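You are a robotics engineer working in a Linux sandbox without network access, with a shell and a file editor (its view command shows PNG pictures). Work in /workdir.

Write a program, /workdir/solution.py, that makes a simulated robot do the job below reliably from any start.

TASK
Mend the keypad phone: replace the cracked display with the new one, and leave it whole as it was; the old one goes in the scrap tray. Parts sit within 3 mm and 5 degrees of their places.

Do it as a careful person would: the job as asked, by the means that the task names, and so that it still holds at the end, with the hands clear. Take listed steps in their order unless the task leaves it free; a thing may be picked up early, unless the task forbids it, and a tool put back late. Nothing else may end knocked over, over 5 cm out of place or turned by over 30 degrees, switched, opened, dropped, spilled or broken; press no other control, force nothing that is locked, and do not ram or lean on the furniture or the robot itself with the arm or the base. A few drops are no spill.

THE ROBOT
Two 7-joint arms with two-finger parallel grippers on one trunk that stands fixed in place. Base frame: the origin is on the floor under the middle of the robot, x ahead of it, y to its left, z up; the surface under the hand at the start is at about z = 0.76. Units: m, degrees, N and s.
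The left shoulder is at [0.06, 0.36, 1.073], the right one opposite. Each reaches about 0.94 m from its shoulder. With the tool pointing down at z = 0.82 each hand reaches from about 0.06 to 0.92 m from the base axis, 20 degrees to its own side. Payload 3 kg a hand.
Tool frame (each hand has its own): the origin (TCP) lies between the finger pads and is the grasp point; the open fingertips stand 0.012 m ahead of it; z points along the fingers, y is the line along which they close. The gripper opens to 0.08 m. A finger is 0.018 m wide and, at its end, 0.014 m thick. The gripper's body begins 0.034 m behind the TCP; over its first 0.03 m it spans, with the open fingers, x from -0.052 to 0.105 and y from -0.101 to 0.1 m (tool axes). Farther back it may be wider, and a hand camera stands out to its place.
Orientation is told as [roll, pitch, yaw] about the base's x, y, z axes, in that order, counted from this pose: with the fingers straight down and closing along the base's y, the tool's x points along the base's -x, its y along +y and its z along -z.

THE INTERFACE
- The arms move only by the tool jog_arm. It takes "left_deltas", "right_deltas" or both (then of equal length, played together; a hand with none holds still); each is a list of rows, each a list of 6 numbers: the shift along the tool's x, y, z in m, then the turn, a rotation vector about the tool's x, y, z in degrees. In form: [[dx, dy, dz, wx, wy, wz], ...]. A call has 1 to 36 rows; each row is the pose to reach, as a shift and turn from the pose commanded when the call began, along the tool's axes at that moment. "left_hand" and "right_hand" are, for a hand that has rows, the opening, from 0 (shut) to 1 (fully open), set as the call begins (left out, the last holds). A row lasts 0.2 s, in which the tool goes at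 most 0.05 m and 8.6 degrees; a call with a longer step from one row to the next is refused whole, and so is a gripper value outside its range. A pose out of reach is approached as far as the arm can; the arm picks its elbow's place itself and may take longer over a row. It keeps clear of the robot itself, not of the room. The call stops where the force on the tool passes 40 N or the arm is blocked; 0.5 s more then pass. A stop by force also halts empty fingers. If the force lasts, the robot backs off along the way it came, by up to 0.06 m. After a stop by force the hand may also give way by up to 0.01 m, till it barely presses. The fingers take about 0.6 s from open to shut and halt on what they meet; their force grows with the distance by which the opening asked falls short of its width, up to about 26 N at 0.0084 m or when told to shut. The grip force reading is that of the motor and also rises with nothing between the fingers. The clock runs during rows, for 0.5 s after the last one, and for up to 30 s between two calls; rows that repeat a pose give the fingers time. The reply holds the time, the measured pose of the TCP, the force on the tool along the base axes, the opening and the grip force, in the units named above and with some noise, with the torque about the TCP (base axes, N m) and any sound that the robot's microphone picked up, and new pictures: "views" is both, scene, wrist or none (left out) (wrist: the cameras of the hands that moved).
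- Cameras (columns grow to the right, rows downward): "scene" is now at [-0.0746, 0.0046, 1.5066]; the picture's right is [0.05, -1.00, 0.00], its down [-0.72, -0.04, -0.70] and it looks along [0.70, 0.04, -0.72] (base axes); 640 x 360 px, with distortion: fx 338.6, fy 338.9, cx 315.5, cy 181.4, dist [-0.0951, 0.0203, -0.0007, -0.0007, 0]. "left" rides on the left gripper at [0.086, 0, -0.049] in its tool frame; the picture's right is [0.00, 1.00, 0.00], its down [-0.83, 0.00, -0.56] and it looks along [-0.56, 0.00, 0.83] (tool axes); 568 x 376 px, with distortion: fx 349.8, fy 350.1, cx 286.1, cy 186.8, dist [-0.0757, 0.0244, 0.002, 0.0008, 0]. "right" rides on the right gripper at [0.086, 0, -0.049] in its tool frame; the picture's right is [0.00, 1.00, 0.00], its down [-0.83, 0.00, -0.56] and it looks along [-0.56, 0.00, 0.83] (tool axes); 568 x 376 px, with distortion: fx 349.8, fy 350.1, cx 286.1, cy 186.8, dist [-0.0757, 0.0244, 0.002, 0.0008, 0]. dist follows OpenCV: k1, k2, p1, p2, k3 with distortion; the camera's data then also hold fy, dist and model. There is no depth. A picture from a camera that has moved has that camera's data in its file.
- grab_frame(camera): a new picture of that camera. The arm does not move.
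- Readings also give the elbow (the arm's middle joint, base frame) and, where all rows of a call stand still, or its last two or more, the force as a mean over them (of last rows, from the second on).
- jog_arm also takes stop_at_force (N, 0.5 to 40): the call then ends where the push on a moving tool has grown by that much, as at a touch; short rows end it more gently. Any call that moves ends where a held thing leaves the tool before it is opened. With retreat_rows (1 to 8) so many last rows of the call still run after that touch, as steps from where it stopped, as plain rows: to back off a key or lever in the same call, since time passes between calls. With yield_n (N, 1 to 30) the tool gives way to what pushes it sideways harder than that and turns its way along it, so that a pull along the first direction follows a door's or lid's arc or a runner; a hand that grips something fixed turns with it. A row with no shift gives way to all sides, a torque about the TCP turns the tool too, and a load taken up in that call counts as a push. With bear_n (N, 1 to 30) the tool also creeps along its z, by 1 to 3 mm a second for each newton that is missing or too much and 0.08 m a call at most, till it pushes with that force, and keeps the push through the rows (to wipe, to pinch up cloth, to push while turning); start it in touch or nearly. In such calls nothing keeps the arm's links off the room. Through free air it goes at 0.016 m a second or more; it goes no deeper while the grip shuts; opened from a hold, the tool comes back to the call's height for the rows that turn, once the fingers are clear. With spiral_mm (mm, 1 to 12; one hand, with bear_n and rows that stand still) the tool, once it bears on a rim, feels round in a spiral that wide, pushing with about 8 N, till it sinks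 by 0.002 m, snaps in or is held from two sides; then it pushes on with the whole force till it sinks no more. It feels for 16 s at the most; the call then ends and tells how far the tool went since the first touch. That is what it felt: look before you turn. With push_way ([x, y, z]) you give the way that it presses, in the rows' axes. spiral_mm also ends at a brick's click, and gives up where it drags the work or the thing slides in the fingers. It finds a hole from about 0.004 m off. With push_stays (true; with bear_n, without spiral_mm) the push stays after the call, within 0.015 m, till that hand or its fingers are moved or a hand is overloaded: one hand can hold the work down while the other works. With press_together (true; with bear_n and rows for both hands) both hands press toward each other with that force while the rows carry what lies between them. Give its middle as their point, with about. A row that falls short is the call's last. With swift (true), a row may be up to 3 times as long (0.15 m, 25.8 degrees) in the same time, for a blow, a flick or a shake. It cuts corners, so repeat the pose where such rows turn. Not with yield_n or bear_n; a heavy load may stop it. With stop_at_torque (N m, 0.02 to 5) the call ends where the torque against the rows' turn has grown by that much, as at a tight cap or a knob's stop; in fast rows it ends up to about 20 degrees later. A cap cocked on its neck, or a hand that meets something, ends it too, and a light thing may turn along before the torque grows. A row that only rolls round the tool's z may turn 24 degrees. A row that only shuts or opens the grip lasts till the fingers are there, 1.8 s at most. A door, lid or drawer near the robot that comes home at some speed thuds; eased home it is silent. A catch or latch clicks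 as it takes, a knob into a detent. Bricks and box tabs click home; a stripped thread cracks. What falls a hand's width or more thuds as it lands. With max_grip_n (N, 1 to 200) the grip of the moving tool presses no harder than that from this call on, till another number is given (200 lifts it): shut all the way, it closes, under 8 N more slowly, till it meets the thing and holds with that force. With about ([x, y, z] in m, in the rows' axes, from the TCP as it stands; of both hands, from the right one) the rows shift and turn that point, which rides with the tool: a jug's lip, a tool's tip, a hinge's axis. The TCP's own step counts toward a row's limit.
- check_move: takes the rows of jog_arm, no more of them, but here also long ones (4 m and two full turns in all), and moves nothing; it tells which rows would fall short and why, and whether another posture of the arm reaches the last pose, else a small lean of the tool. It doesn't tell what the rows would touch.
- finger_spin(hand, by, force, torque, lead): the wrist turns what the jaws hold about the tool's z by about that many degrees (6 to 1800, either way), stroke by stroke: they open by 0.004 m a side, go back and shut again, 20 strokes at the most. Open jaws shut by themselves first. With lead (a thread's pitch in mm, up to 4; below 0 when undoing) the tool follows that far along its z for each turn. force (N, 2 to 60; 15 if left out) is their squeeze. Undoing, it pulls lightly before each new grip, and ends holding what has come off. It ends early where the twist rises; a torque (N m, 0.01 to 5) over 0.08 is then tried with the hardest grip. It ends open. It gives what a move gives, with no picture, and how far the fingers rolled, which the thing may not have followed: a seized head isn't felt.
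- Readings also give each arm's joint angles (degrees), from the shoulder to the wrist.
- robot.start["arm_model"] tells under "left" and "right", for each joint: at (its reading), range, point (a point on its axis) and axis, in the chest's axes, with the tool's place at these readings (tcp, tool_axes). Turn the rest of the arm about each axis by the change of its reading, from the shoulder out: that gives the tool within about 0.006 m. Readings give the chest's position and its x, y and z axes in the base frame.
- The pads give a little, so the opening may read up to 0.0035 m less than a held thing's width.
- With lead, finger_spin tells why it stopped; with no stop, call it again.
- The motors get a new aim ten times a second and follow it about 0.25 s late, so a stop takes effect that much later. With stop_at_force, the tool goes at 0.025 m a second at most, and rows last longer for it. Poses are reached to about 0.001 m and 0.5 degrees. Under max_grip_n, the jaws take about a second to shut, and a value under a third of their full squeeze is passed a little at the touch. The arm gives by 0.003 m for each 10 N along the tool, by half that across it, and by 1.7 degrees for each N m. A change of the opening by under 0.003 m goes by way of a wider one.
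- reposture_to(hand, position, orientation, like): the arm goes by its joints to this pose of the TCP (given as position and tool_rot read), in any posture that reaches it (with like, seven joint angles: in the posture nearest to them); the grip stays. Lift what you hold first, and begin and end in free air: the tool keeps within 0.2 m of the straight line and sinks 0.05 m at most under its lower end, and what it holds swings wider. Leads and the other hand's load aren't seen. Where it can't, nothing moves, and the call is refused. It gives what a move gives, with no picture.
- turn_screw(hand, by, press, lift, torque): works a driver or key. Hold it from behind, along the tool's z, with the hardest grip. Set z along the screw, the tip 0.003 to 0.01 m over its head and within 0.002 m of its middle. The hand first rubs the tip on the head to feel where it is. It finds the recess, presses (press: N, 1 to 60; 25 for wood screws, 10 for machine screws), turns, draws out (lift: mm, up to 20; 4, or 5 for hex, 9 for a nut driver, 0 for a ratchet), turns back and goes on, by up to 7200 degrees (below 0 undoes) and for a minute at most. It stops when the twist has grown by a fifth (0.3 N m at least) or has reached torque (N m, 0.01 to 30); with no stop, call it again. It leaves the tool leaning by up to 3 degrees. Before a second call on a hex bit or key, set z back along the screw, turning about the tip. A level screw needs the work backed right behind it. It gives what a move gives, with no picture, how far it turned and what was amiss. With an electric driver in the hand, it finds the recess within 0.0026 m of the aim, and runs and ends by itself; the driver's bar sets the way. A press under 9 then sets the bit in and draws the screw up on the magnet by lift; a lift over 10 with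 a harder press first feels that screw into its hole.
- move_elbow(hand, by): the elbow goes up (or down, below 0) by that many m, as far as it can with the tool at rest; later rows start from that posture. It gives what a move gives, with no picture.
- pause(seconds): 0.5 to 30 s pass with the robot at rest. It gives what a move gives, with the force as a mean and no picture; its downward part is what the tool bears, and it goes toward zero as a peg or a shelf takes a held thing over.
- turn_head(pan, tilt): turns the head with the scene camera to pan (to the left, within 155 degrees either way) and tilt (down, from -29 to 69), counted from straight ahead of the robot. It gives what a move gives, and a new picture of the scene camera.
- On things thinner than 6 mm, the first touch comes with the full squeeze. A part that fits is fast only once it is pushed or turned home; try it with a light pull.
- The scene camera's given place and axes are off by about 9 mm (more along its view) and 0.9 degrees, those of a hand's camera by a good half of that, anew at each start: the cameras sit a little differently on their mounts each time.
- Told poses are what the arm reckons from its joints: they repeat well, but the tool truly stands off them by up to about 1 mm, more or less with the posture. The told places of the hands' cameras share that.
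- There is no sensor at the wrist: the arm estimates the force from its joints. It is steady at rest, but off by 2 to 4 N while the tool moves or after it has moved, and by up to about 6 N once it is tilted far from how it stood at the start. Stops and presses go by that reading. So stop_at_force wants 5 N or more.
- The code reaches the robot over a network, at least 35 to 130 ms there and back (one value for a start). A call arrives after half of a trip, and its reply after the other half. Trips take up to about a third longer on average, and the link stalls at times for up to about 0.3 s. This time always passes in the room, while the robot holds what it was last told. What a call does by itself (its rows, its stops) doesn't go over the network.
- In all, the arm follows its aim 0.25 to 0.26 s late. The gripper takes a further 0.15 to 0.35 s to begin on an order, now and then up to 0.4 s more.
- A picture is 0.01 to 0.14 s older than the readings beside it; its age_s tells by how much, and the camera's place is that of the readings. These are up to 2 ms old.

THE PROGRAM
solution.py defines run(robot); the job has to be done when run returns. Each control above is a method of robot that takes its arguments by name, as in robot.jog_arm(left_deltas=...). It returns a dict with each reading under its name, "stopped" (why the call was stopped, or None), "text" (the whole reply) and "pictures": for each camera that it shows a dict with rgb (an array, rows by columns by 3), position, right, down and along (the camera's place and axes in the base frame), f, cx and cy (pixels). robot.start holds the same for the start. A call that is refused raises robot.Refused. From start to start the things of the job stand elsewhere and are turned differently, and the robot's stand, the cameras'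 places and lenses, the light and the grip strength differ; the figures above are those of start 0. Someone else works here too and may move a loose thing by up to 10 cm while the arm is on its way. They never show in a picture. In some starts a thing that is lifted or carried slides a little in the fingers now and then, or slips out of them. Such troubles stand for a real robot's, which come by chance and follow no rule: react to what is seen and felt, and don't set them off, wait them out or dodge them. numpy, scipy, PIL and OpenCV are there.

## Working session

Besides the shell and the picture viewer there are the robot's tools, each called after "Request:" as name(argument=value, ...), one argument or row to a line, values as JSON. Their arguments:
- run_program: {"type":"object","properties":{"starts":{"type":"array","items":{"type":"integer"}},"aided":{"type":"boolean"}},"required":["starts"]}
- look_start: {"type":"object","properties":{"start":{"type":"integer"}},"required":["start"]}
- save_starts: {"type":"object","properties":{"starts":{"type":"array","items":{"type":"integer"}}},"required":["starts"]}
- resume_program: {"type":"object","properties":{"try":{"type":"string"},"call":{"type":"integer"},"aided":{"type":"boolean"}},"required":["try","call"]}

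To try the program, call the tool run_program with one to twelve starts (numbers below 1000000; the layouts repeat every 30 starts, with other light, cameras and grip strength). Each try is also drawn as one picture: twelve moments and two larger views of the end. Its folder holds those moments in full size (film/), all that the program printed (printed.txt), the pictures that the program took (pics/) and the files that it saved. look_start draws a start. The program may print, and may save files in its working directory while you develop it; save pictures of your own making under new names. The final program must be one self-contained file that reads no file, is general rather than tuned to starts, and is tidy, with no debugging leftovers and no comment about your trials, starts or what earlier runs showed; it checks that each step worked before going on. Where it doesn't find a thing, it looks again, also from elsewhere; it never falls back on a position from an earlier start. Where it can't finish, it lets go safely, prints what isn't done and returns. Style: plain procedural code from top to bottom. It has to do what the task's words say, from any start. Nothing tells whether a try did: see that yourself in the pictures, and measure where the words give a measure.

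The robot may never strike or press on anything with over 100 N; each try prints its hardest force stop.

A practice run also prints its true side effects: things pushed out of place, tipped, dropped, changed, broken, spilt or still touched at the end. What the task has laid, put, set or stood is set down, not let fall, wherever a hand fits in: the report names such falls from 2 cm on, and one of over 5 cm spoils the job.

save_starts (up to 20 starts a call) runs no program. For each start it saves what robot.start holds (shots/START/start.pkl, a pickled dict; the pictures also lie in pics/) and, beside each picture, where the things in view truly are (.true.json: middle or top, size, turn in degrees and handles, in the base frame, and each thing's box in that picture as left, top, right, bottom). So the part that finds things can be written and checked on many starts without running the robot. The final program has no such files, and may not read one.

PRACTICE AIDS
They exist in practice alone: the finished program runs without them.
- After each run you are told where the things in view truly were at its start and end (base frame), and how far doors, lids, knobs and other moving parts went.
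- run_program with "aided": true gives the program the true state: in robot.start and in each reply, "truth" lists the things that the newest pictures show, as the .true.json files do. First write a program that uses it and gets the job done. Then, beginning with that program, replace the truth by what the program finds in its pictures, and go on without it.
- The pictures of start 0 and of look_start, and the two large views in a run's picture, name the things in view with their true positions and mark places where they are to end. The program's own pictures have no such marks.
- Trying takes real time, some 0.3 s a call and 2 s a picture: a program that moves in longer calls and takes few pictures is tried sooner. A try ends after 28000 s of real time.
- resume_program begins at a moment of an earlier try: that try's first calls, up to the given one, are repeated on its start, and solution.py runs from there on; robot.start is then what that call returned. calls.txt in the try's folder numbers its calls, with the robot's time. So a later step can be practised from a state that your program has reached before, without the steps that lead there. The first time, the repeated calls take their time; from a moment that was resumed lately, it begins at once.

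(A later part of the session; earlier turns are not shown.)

```bash
cd /workdir && ls && ls dev runs && cat dev/lib.py && cat dev/a1.py && cat mk.sh sumr.sh
```

```text
dev
m1.png
m2.png
m3.png
m_scene.png
mk.sh
mont.py
pics
runs
shots
solution.py
start0
sumr.sh
tab.py
dev:
a1.py
e1.py
e2.py
e3.py
e4.py
e5.py
e6.py
getpics.py
hist.py
lib.py
topview.py

runs:
002_start1
004_start1
005_start0
006_start0
007_start0
008_start1
009_start0
010_start1
010_start17
010_start2
010_start3
011_start10
011_start11
011_start12
011_start13
011_start4
011_start5
011_start6
011_start7
011_start8
011_start9
import numpy as np, cv2, pickle
from scipy.spatial.transform import Rotation as Rot
R0=np.diag([-1.,1,-1])
CAM=np.array([0.086,0,-0.049]); CAMDIR=np.array([-0.563,0,0.826])
def rpy(r=0,p=0,y=0): return Rot.from_euler('xyz',[r,p,y],degrees=True).as_matrix()@R0
class S: pass
G=S()
def init(robot):
    G.robot=robot; G.last=robot.start; G.T={}; G.log=[]; G.quiet=False
    note(robot.start)
    G.cmd={h:meas(h) for h in ('left','right')}
def note(r,tag=''):
    G.last=r
    for t in r.get('truth') or []: G.T[t['name']]=t
    if r.get('pictures'): G.log.append((tag,{k:v for k,v in r.items() if k not in('text','arm_model')}))
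def dump(name='log.pkl'): pickle.dump(G.log,open(name,'wb'))
def meas(h): return np.array(G.last[h+'_position'],float),rpy(*G.last[h+'_tool_rot'])
def rows_to(h,p,R,step=0.04,ang=7.5,hold=0):
    p0,Ra=G.cmd[h]
    d=Ra.T@(np.array(p)-p0); w=Rot.from_matrix(Ra.T@R).as_rotvec(degrees=True)
    n=max(1,int(np.ceil(max(np.linalg.norm(d)/step,np.linalg.norm(w)/ang))))
    return [list(map(float,np.r_[d,w]*(i+1)/n)) for i in range(n)]+[list(map(float,np.r_[d,w]))]*hold
def jog(h,rows,grip=None,views='none',tag='',aim=None,**kw):
    a={h+'_deltas':rows}
    if grip is not None: a[h+'_hand']=float(grip)
    if views!='none': a['views']=views
    note(G.robot.jog_arm(**a,**kw),tag)
    p0,Ra=G.cmd[h]; d=Ra@np.array(rows[-1][:3]); R=Ra@Rot.from_rotvec(rows[-1][3:],degrees=True).as_matrix()
    if G.last['stopped']:
        if 'lies on the row' in G.last['stopped']:
            u=d/np.linalg.norm(d); G.cmd[h]=(p0+u*((meas(h)[0]-p0)@u),R)
        else: G.cmd[h]=meas(h)
    elif 'out of reach' in G.last['text']: G.cmd[h]=meas(h)
    else:
        G.cmd[h]=(p0+d,R)
        if len(rows)>2 and rows[-1]==rows[-2] and not kw.get('free')==False and abs(G.last[h+'_wrist_force'][2])<3.5:
            pm,Rm=meas(h); G.cmd[h]=(p0+d+0.5*(pm-p0-d),Rot.from_rotvec(0.5*Rot.from_matrix(Rm@R.T).as_rotvec()).as_matrix()@R)
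    if not G.quiet or tag or 'heard' in G.last['text'] or 'reach' in G.last['text']: show(h,aim,tag)
    return G.last
def move(h,p,R=None,step=0.04,ang=7.5,hold=0,grip=None,views='none',tag='',**kw):
    p=np.array(p,float)
    if R is None: R=G.cmd[h][1]
    for _ in range(4):
        rows=rows_to(h,p,R,step,ang,hold)
        r=jog(h,rows[:36],grip,views if len(rows)<=36 else 'none',tag,p,**kw)
        if r['stopped'] or len(rows)<=36: break
    return r
def rel(h,d,**kw): return move(h,G.cmd[h][0]+d,**kw)
def grip(h,g,**kw): return jog(h,[[0]*6],grip=g,**kw)
def show(h,p=None,tag=''):
    r=G.last
    extra=[l for l in r['text'].split('\n') if l and not l.startswith(('left_','right_','chest','head','time_s','pictures','left joints','right joints'))]
    st=r['stopped'] or ''
    if 'as much as was asked' in st: st='TOUCH'
    print(f"{tag} t{r['time_s']}",'' if p is None else np.round(p,4),'at',r[h+'_position'],r[h+'_tool_rot'],'F',r[h+'_wrist_force'],'gap',r[h+'_finger_gap'],r[h+'_grasp_force'],st,[e for e in extra if not e.startswith('stopped')] or '')
def look(h,target,dist,R,**kw):
    p=np.array(target)-R@CAMDIR*dist-R@CAM
    return move(h,p,R,hold=2,views='wrist',**kw)
def tr(*names):
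    for n in names:
        t=G.T.get(n)
        if t: print('   TRUE',n,t['centre'],t['yaw'],t['tilt'],t['foot_top_z'])
SH={'left':np.array([0.06,0.36,1.073]),'right':np.array([0.06,-0.36,1.073])}
def T_(p,R=np.eye(3)):
    T=np.eye(4); T[:3,:3]=R; T[:3,3]=p; return T
def flat(x,y,z,yaw=0): return T_([x,y,z],Rot.from_euler('z',yaw,degrees=True).as_matrix())
def stretch(h,T):
    z=T[:3,2]; v=T[:3,3]-0.207*z-SH[h]; a=v@z
    return np.hypot(np.linalg.norm(v-a*z)-0.088,a)
# dx of the grip in the phone, foot z, tip over foot, width, centre->grip
P={'plain bumper':(-0.062,0.785,0.006,0.059,0),'torch bumper':(0.061,0.785,0.006,0.059,0),'front shell':(0,0.7892,0.0018,0.054,0),
'keypad':(-0.030,0.7907,0.0025,0.044,0),'steel bezel':(0.026,0.792,0.001,0.044,0.0045),'cracked display':(0.026,0.7907,0.0023,0.04,0),'new display':(0.026,0.7907,0.0023,0.04,0)}
def hold(name,lean): return T_([0,0,P[name][2]+0.009*np.sin(np.radians(lean))*0.7],np.eye(3))@T_([0,0,0],rpy(0,-lean,0))@T_([0,0,-0.012])
def leanfor(h,name,*Ts):
    for l in range(0,15):
        if all(stretch(h,T@hold(name,l))<0.714 for T in Ts): return l
def go(h,T,dz=0,dx=0,**kw):
    p=T[:3,3]+[dx,0,dz]; q=G.cmd[h][0]
    if h=='left' and np.hypot(*(p-q)[:2])>0.03 and max(p[1],q[1])>G.py+0.02 and max(p[0],q[0])>G.px-0.12:
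        z=max(p[2],q[2])
        if q[0]>G.px-0.12: move(h,[G.px-0.13,q[1],z],T[:3,:3])
        if p[0]>G.px-0.12: move(h,[G.px-0.13,p[1],z],T[:3,:3])
    return move(h,p,T[:3,:3],**kw)
def true(name):
    t=G.T[name]; T=flat(t['centre'][0],t['centre'][1],t['foot_top_z'][0],t['yaw']+90)
    return T@T_([P[name][4] if name in P else 0,0,0])
class Lost(Exception): pass
def inhand(h,name):
    t=G.T[name]; p,R=meas(h); d=(np.array(t['centre'])-p)*1000
    print('   in hand',np.round(d,1),t['yaw'],t['tilt'],G.last[h+'_finger_gap'])
    if G.ref is None: G.ref=(d,t['tilt'])
    elif np.abs(d-G.ref[0]).max()>1.9 or abs(t['tilt']-G.ref[1])>2: print('!!! SLID',name,G.last['time_s'],np.round(d-G.ref[0],1),t['tilt'],G.last[h+'_finger_gap']); G.ref=(d,t['tilt'])
    if G.last[h+'_finger_gap']<0.03: print('!!! LOST',name,G.last['time_s'],t); raise Lost()
def pick(h,name,lean,T=None):
    g=(P[name][3]+0.012)/0.08
    for i in range(4):
        T1=T if T is not None else true(name)
        A=T1@hold(name,lean); zc=max(0.828,A[2,3]+0.03)
        go(h,A,zc-A[2,3],hold=2,grip=g,views='wrist',tag='hover '+name)
        if T is None and np.linalg.norm(true(name)[:3,3]-T1[:3,3])>0.002:
            print('!!! MOVED',name,T1[:3,3],true(name)[:3,3],G.T[name]['yaw'],G.T[name]['tilt']); continue
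        go(h,A,step=0.015,hold=2,stop_at_force=8,views='wrist',tag='at '+name)
        if np.linalg.norm(true(name)[:3,3]-T1[:3,3])>0.004:
            print('!!! MOVED late',name,T1[:3,3],true(name)[:3,3],G.T[name]['yaw'],G.T[name]['tilt']); T=None
            go(h,A,0.06,hold=2,views='wrist',tag='search '+name)
            go(h,A,0.14,-0.04,hold=2,views='wrist',tag='search '+name); continue
        break
    tr(name)
    grip(h,0); G.ref=None
    go(h,A,0.008,step=0.003); inhand(h,name)
    go(h,A,0.807-T1[2,3],step=0.01,hold=2,views='wrist',tag='held '+name); inhand(h,name)
    return hold(name,lean)
def put(h,name,H,T,seat=False,dx=0):
    A=T@H
    go(h,A,0.807-T[2,3],dx,hold=2,views='wrist',tag='over '+name); inhand(h,name)
    if seat:
        e=true(name)[:2,3]-meas(h)[0][:2]+(A[:2,3]-T[:2,3])
        if np.abs(e).max()>0.0012: A[:2,3]-=e
    if not seat: go(h,A,0.008,step=0.015,hold=1); inhand(h,name)
    go(h,A,-0.004,dx,step=0.002,hold=2,stop_at_force=5,views='wrist',tag='down '+name); inhand(h,name)
    if seat: rel(h,[-dx,0,-0.003],step=0.001,hold=2,tag='press')
    grip(h,(P[name][3]+0.008)/0.08)
    go(h,A,max(0.828-A[2,3],0.03),step=0.015,hold=2,views='wrist',tag='left '+name); tr(name)
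    print('   error',name,np.round((true(name)[:3,3]-T[:3,3])*1000,1))
def carry(h,n,lean,T0,T,seat=False,dx=0):
    for i in range(3):
        try:
            H=pick(h,n,lean,T0); put(h,n,H,T() if callable(T) else T,seat,dx); return
        except Lost:
            grip(h,1); rel(h,[-0.03,0,0.09],hold=2,views='both',tag='lost '+n); print('!!! lies',G.T[n]); T0=None
            if G.T[n]['tilt']>8: raise
PARK={'left':[0.45,0.38,1.02],'right':[0.45,-0.38,1.02]}
def park(h):
    rel(h,[0,0,0.06]) if G.cmd[h][0][2]<0.9 else 0
    go(h,T_(PARK[h],rpy()))
def job(robot):
    h='left'
    px,py,_=G.T['front shell']['centre']; G.px,G.py=px,py
    for hh in ('right','left'):
        move(hh,PARK[hh],rpy(),hold=2,grip=1,views='wrist',tag='fingers open')
        jog(hh,[[0]*6]*5,grip=0.3,views='wrist',tag='fingers near')
        if hh=='right': grip(hh,1)
    note(robot.turn_head(pan=float(np.degrees(np.arctan2(py,px+0.07))),tilt=45),'head')
    print('leaflet',G.T.get('leaflet'))
    move(h,[px-0.1,py,0.95],rpy(),grip=1)
    for yaw,d in ((0,0.26),(-40,0.2),(40,0.2),(0,0.18)):
        look(h,[px-0.01,py,0.795],d,rpy(0,0,yaw),tag='calib')
    spots={'plain bumper':(-0.195,0.14),'torch bumper':(-0.14,0.14),'front shell':(-0.155,0.235),'keypad':(-0.17,0.325),'steel bezel':(-0.17,0.41)}
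    seat={n:flat(px+v[0],py,v[1]) for n,v in P.items()}
    lean={n:leanfor(h,n,seat[n]) for n in P}; print(lean)
    for n,(ox,oy) in spots.items():
        print('=====',n)
        carry(h,n,lean[n],seat[n],flat(px+ox,py+oy,0.76))
    n='cracked display'; print('=====',n)
    def traypose():
        t=G.T['scrap tray']; return flat(t['centre'][0],t['centre'][1],0.764,(t['yaw']+90+55)%90-55)
    def lookat(h,c,d,R,tag):
        go(h,T_(np.array(c)-R@CAMDIR*d-R@CAM,R),hold=2,views='wrist',tag=tag)
    def looktray(h):
        for i in range(3):
            T=traypose()
            lookat(h,T[:3,3],0.24,rpy(0,0,-30 if h=='left' else 20),'tray')
            if np.linalg.norm(traypose()[:3,3]-T[:3,3])<0.003: break
            print('!!! MOVED tray',T[:3,3],traypose()[:3,3])
        return traypose()
    T=looktray(h)
    mid=flat(px-0.17,py,0.76)
    if stretch(h,T@hold(n,lean[n]))>0.714:
        print('relay')
        carry(h,n,lean[n],seat[n],mid); park(h); h='right'
        T=looktray(h); carry(h,n,leanfor(h,n,true(n)),None,T)
    else: carry(h,n,lean[n],seat[n],T)
    if np.linalg.norm(traypose()[:3,3]-T[:3,3])>0.003: print('!!! MOVED tray late',T[:3,3],traypose()[:3,3])
    n='new display'; print('=====',n)
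    if leanfor('left',n,true(n)) is None or leanfor('left',n,true(n))>6:
        print('relay')
        if h=='left': park(h); h='right'
        lookat(h,true(n)[:3,3],0.2,rpy(),'rest')
        carry(h,n,0,None,mid)
    if h=='right': park(h); h='left'
    lookat(h,true(n)[:3,3],0.2,rpy(),'rest')
    carry(h,n,leanfor(h,n,true(n),seat[n]),None,seat[n],True)
    for n in ('steel bezel','keypad','front shell','plain bumper','torch bumper'):
        print('=====',n)
        carry(h,n,lean[n],None,seat[n],True,{'torch bumper':0.001,'plain bumper':-0.001}.get(n,0))
    look(h,[px-0.01,py,0.795],0.18,rpy(),tag='final')
    park(h)
def run(robot):
    init(robot); G.quiet=True
    try: job(robot)
    except Exception as e:
        import traceback; print('!!! FAIL',traceback.format_exc()[-400:])
        note(robot.grab_frame(camera='scene'),'fail')
    dump()
#!/bin/bash
# builds solution.py from dev/lib.py and a script
cat dev/lib.py "$1" > solution.py
#!/bin/bash
date
for d in runs/$1_*; do echo "== $d"; grep -E "${2:-!!!|relay|reach|leaflet|Exception}" $d/printed.txt | cut -c1-${3:-220}; done
```

```bash
cd /workdir && cat mont.py dev/getpics.py dev/topview.py dev/hist.py tab.py; ls shots/0 shots/0/pics; cat shots/0/pics/*scene*.true.json | head -80
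```

```text
#!/usr/bin/env python3
import sys
from PIL import Image
# mont.py out cols scale [r] files...
out=sys.argv[1]; cols=int(sys.argv[2]); sc=float(sys.argv[3]); fs=sys.argv[4:]
rot=False
if fs[0]=='r': rot=True; fs=fs[1:]
ims=[]
for f in fs:
    crop=None
    if '@' in f: f,c=f.split('@'); crop=tuple(map(int,c.split(',')))
    im=Image.open(f).convert('RGB')
    if crop: im=im.crop(crop)
    if rot: im=im.rotate(180)
    ims.append(im.resize((int(im.width*sc),int(im.height*sc)),Image.BICUBIC))
w=max(i.width for i in ims);h=max(i.height for i in ims)
W=Image.new('RGB',(w*cols,h*((len(ims)+cols-1)//cols)))
for i,im in enumerate(ims): W.paste(im,(w*(i%cols),h*(i//cols)))
W.save(out)
import pickle,sys,numpy as np,cv2
# getpics.py out cols scale run:tagprefix[:k] ...
out,cols,sc=sys.argv[1],int(sys.argv[2]),float(sys.argv[3]); ims=[]; cache={}
for a in sys.argv[4:]:
    crop=None
    if '@' in a: a,c=a.split('@'); crop=list(map(int,c.split(',')))
    d,tag,*k=a.split(':')
    if d not in cache: cache[d]=pickle.load(open('runs/'+d+'/log.pkl','rb'))
    m=[(t,r) for t,r in cache[d] if t.startswith(tag)]
    if k: m=[m[int(i)] for i in k[0].split(',')]
    for t,r in m:
        for cam,p in r['pictures'].items():
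            im=p['rgb'] if cam=='scene' else p['rgb'][::-1,::-1]
            if crop: im=im[crop[1]:crop[3],crop[0]:crop[2]]
            im=cv2.resize(np.ascontiguousarray(im[...,::-1]),None,fx=sc,fy=sc,interpolation=cv2.INTER_CUBIC)
            cv2.putText(im,f"{d[4:]} {t} {r.get('time_s')}",(3,im.shape[0]-6),0,0.5,(0,255,255),1); ims.append(im)
h=max(i.shape[0] for i in ims); w=max(i.shape[1] for i in ims)
W=np.zeros((h*((len(ims)+cols-1)//cols),w*cols,3),np.uint8)
for i,im in enumerate(ims): W[h*(i//cols):h*(i//cols)+im.shape[0],w*(i%cols):w*(i%cols)+im.shape[1]]=im
cv2.imwrite(out,W)
import numpy as np, cv2, pickle, sys, json
def proj(pic,P):
    d=P-np.array(pic['position']); M=np.array([pic['right'],pic['down'],pic['along']])
    c=d@M.T; x=c[...,0]/c[...,2]; y=c[...,1]/c[...,2]; k1,k2,p1,p2,k3=pic['dist']; r2=x*x+y*y
    f=1+k1*r2+k2*r2*r2+k3*r2**3
    return np.stack([pic['f']*(x*f+2*p1*x*y+p2*(r2+2*x*x))+pic['cx'],pic['fy']*(y*f+p1*(r2+2*y*y)+2*p2*x*y)+pic['cy']],-1)
def top(pic,cx,cy,z,hx,hy,res):
    xs=cx+hx-np.arange(int(2*hx/res))*res; ys=cy+hy-np.arange(int(2*hy/res))*res
    P=np.stack(np.broadcast_arrays(xs[:,None],ys[None,:],z),-1)
    uv=proj(pic,P).astype(np.float32)
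    return cv2.remap(pic['rgb'],uv[...,0],uv[...,1],cv2.INTER_CUBIC)
if __name__=='__main__':
    ims=[]
    for s in (0,3,6,8,10,17,21,24,29):
        st=pickle.load(open(f'shots/{s}/start.pkl','rb'))
        T={x['name']:x for x in json.load(open(f'shots/{s}/pics/000_scene.true.json'))['things']}
        c=T['front shell']['centre']
        im=top(st['pictures']['scene'],c[0]-0.05,c[1]+0.05,0.76,0.3,0.5,0.0016)
        for dx in (-0.3,-0.2,-0.1,0,0.1,0.2):
            v=int((0.25-dx)/0.0016); cv2.line(im,(0,v),(10000,v),(0,255,0),1)
        for dy in np.arange(-0.4,0.51,0.1):
            v=int((0.55-dy)/0.0016); cv2.line(im,(v,0),(v,1000),(0,255,255) if abs(dy)<1e-6 else (0,160,0),1)
        ims.append(im)
    cv2.imwrite('m2.png',np.vstack([np.hstack(ims[i:i+3]) for i in (0,3,6)])[...,::-1])
import pickle,sys,numpy as np
for d in sys.argv[2:]:
    L=pickle.load(open(d+'/log.pkl','rb')); last={}
    print(d)
    for tag,r in L:
        if "time_s" not in r: continue
        for t in r.get('truth') or []:
            if t['name'] in sys.argv[1].split(','):
                k=(t['centre'],t['yaw'],t['tilt'])
                if last.get(t['name'],(0,))[0]!=k: print('  ',r['time_s'],tag,t['name'],k,'last seen',last.get(t['name'],(0,0))[1],'hand',r['left_position'])
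                last[t['name']]=(k,r['time_s'])
import json,pickle
allnames=set()
for s in range(30):
    T={}
    for c in ['scene','left','right']:
        try: d=json.load(open(f'shots/{s}/pics/000_{c}.true.json'))
        except: continue
        for x in d['things']: T[x['name']]=x
    allnames|=set(T)
    st=pickle.load(open(f'shots/{s}/start.pkl','rb'))
    o=f'{s:2d} '
    for n in ['phone chassis','torch bumper','cracked display','new display','display rest','scrap tray','leaflet']:
        if n in T: o+=f"{n[:5]} {T[n]['centre']} {T[n].get('yaw')} | "
    print(o, st['left_position'],st['right_position'])
print(allnames)
shots/0:
pics
start.pkl

shots/0/pics:
000_left.json
000_left.png
000_left.true.json
000_right.json
000_right.png
000_right.true.json
000_scene.json
000_scene.png
000_scene.true.json
{"time_s": 0.0, "things": [{"name": "new display", "centre": [0.592, 0.028, 0.776], "size": [0.04, 0.052, 0.005], "yaw": -123.0, "tilt": 0, "foot_top_z": [0.773, 0.778], "box": [307, 188, 328, 204]}, {"name": "steel bezel", "centre": [0.712, 0.145, 0.794], "size": [0.044, 0.064, 0.004], "yaw": -90.0, "tilt": 0, "foot_top_z": [0.792, 0.797]}, {"name": "keypad", "centre": [0.66, 0.145, 0.796], "size": [0.044, 0.053, 0.01], "yaw": -90.0, "tilt": 0, "foot_top_z": [0.791, 0.801], "box": [273, 166, 288, 178]}, {"name": "phone chassis", "centre": [0.69, 0.145, 0.786], "size": [0.054, 0.13, 0.012], "yaw": -90.0, "tilt": 0, "foot_top_z": [0.78, 0.792]}, {"name": "front shell", "centre": [0.69, 0.145, 0.794], "size": [0.054, 0.13, 0.01], "yaw": -90.0, "tilt": 0, "foot_top_z": [0.789, 0.8], "box": [271, 154, 293, 178]}, {"name": "torch bumper", "centre": [0.751, 0.145, 0.795], "size": [0.059, 0.014, 0.02], "yaw": -90.0, "tilt": 0, "foot_top_z": [0.785, 0.805], "box": [275, 150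, 294, 158]}, {"name": "plain bumper", "centre": [0.628, 0.145, 0.794], "size": [0.059, 0.011, 0.017], "yaw": -90.0, "tilt": 0, "foot_top_z": [0.785, 0.802], "box": [269, 177, 290, 184]}, {"name": "cracked display", "centre": [0.716, 0.145, 0.793], "size": [0.04, 0.052, 0.005], "yaw": -90.0, "tilt": 0, "foot_top_z": [0.791, 0.796], "box": [277, 156, 289, 165]}, {"name": "scrap", "top": [0.578, -0.143, 0.764], "size": [0.104, 0.094], "yaw": -77.0}, {"name": "scrap tray", "centre": [0.578, -0.143, 0.77], "size": [0.11, 0.1, 0.02], "yaw": -77.0, "tilt": 0, "foot_top_z": [0.76, 0.78], "box": [354, 188, 399, 221]}, {"name": "display rest", "centre": [0.592, 0.028, 0.766], "size": [0.07, 0.08, 0.013], "yaw": -123.0, "tilt": 0, "foot_top_z": [0.76, 0.773], "box": [301, 186, 335, 212]}, {"name": "charging plug", "centre": [0.673, -0.23, 0.763], "size": [0.011, 0.006, 0.024], "yaw": -90.0, "tilt": 90, "foot_top_z": [0.76, 0.766], "box": [399, 180, 403, 187]}, {"name": "charging cable", "centre": [0.641, -0.313, 0.763], "corners": [[0.742, -0.405, 0.772], [0.661, -0.23, 0.763], [0.57, -0.266, 0.762], [0.74, -0.409, 0.774]], "top_z": 0.774, "box": [401, 169, 454, 210]}, {"name": "phone with a flat battery", "centre": [0.8, -0.16, 0.764], "size": [0.072, 0.009, 0.152], "yaw": 90.0, "tilt": 90, "foot_top_z": [0.76, 0.768], "box": [365, 140, 389, 172]}, {"name": "spare battery", "centre": [0.815, -0.09, 0.763], "size": [0.05, 0.075, 0.006], "yaw": -90.0, "tilt": 0, "foot_top_z": [0.76, 0.765], "box": [347, 144, 363, 160]}, {"name": "spare battery", "centre": [0.815, -0.025, 0.763], "size": [0.05, 0.075, 0.006], "yaw": -90.0, "tilt": 0, "foot_top_z": [0.76, 0.765], "box": [329, 143, 344, 160]}]}
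```

```bash
cd /workdir && python3 dev/getpics.py m1.png 3 1.0 "011_start6:calib" "011_start6:hover plain" "011_start6:at plain" "011_start6:held plain" "011_start6:over plain:1" "011_start6:down plain:1" && python3 -c "
import pickle
L=pickle.load(open('runs/011_start6/log.pkl','rb'))
print([(t,r.get('time_s')) for t,r in L])"
```

```text
[('', 0.0), ('fingers open', 2.0), ('fingers near', 4.2), ('fingers open', 8.4), ('fingers near', 10.6), ('head', 11.8), ('calib', 17.1), ('calib', 19.3), ('calib', 22.5), ('calib', 24.7), ('hover plain bumper', 26.1), ('at plain bumper', 28.4), ('held plain bumper', 32.6), ('over plain bumper', 35.6), ('down plain bumper', 39.0), ('left plain bumper', 42.0), ('hover torch bumper', 45.4), ('at torch bumper', 47.6), ('held torch bumper', 51.9), ('over torch bumper', 55.5), ('down torch bumper', 58.7), ('left torch bumper', 62.0), ('hover front shell', 65.2), ('at front shell', 67.4), ('held front shell', 71.5), ('over front shell', 75.1), ('down front shell', 78.5), ('left front shell', 81.5), ('hover keypad', 85.0), ('at keypad', 87.1), ('held keypad', 91.6), ('over keypad', 95.6), ('down keypad', 99.0), ('left keypad', 102.0), ('hover steel bezel', 107.7), ('at steel bezel', 109.9), ('held steel bezel', 114.2), ('over steel bezel', 118.8), ('down steel bezel', 122.3), ('left steel bezel', 125.7), ('tray', 130.7), ('hover cracked display', 133.1), ('at cracked display', 135.2), ('held cracked display', 139.3), ('over cracked display', 141.3), ('down cracked display', 144.6), ('left cracked display', 147.6), ('tray', 153.6), ('hover cracked display', 156.0), ('at cracked display', 159.1), ('held cracked display', 163.8), ('over cracked display', 166.2), ('down cracked display', 169.8), ('left cracked display', 172.8), ('rest', 180.8),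 ('hover new display', 182.2), ('at new display', 184.8), ('held new display', 189.3), ('over new display', 191.1), ('down new display', 193.8), ('left new display', 198.6), ('hover steel bezel', 203.2), ('at steel bezel', 206.5), ('held steel bezel', 211.2), ('over steel bezel', 215.8), ('down steel bezel', 218.4), ('left steel bezel', 223.4), ('hover keypad', 227.6), ('at keypad', 230.8), ('held keypad', 235.7), ('over keypad', 239.7), ('down keypad', 242.3), ('left keypad', 247.2), ('hover front shell', 250.6), ('at front shell', 253.7), ('held front shell', 258.4), ('over front shell', 262.0), ('down front shell', 264.6), ('left front shell', 269.1), ('hover plain bumper', 272.3), ('at plain bumper', 275.3), ('held plain bumper', 280.1), ('over plain bumper', 282.9), ('down plain bumper', 284.9), ('left plain bumper', 289.8), ('hover torch bumper', 292.6), ('at torch bumper', 295.6), ('held torch bumper', 300.3), ('over torch bumper', 302.9), ('left torch bumper', 310.2), ('final', 311.8)]
```

View /workdir/m1.png

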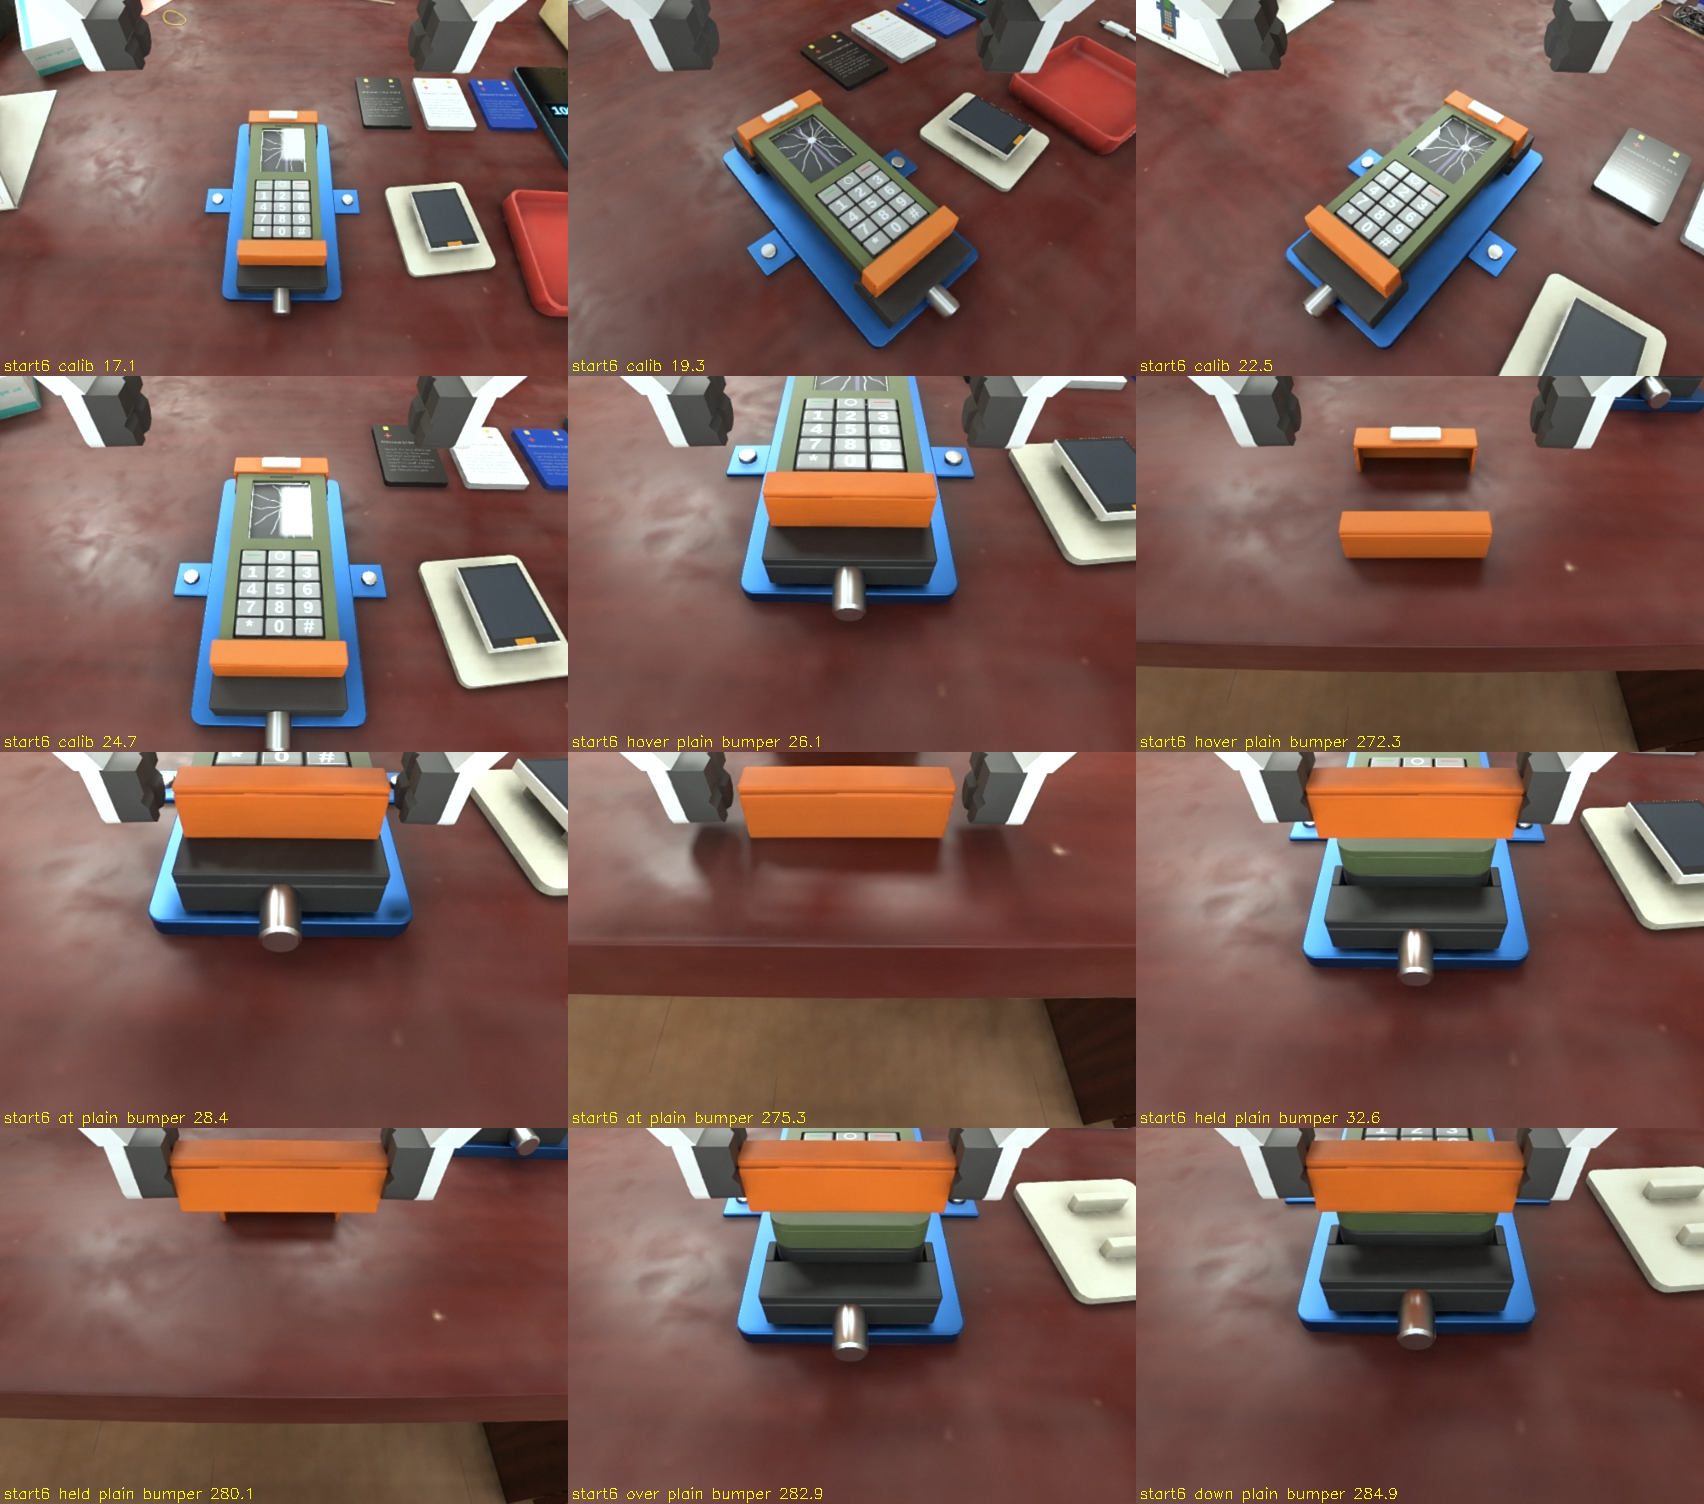

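```bash
cd /workdir && python3 dev/getpics.py m1.png 3 1.0 "011_start8:hover torch" "011_start8:at torch" "011_start8:held torch:1" "011_start8:over torch:1" "011_start8:hover front" "011_start8:at front" "011_start8:held front:1" "011_start8:over front:1" && python3 dev/getpics.py m2.png 3 1.0 "011_start8:hover keypad" "011_start8:at keypad" "011_start8:held keypad:1" "011_start8:over keypad:1" "011_start8:hover steel" "011_start8:at steel" "011_start8:held steel:1" "011_start8:over steel:1"
```

```text
(no output)
```

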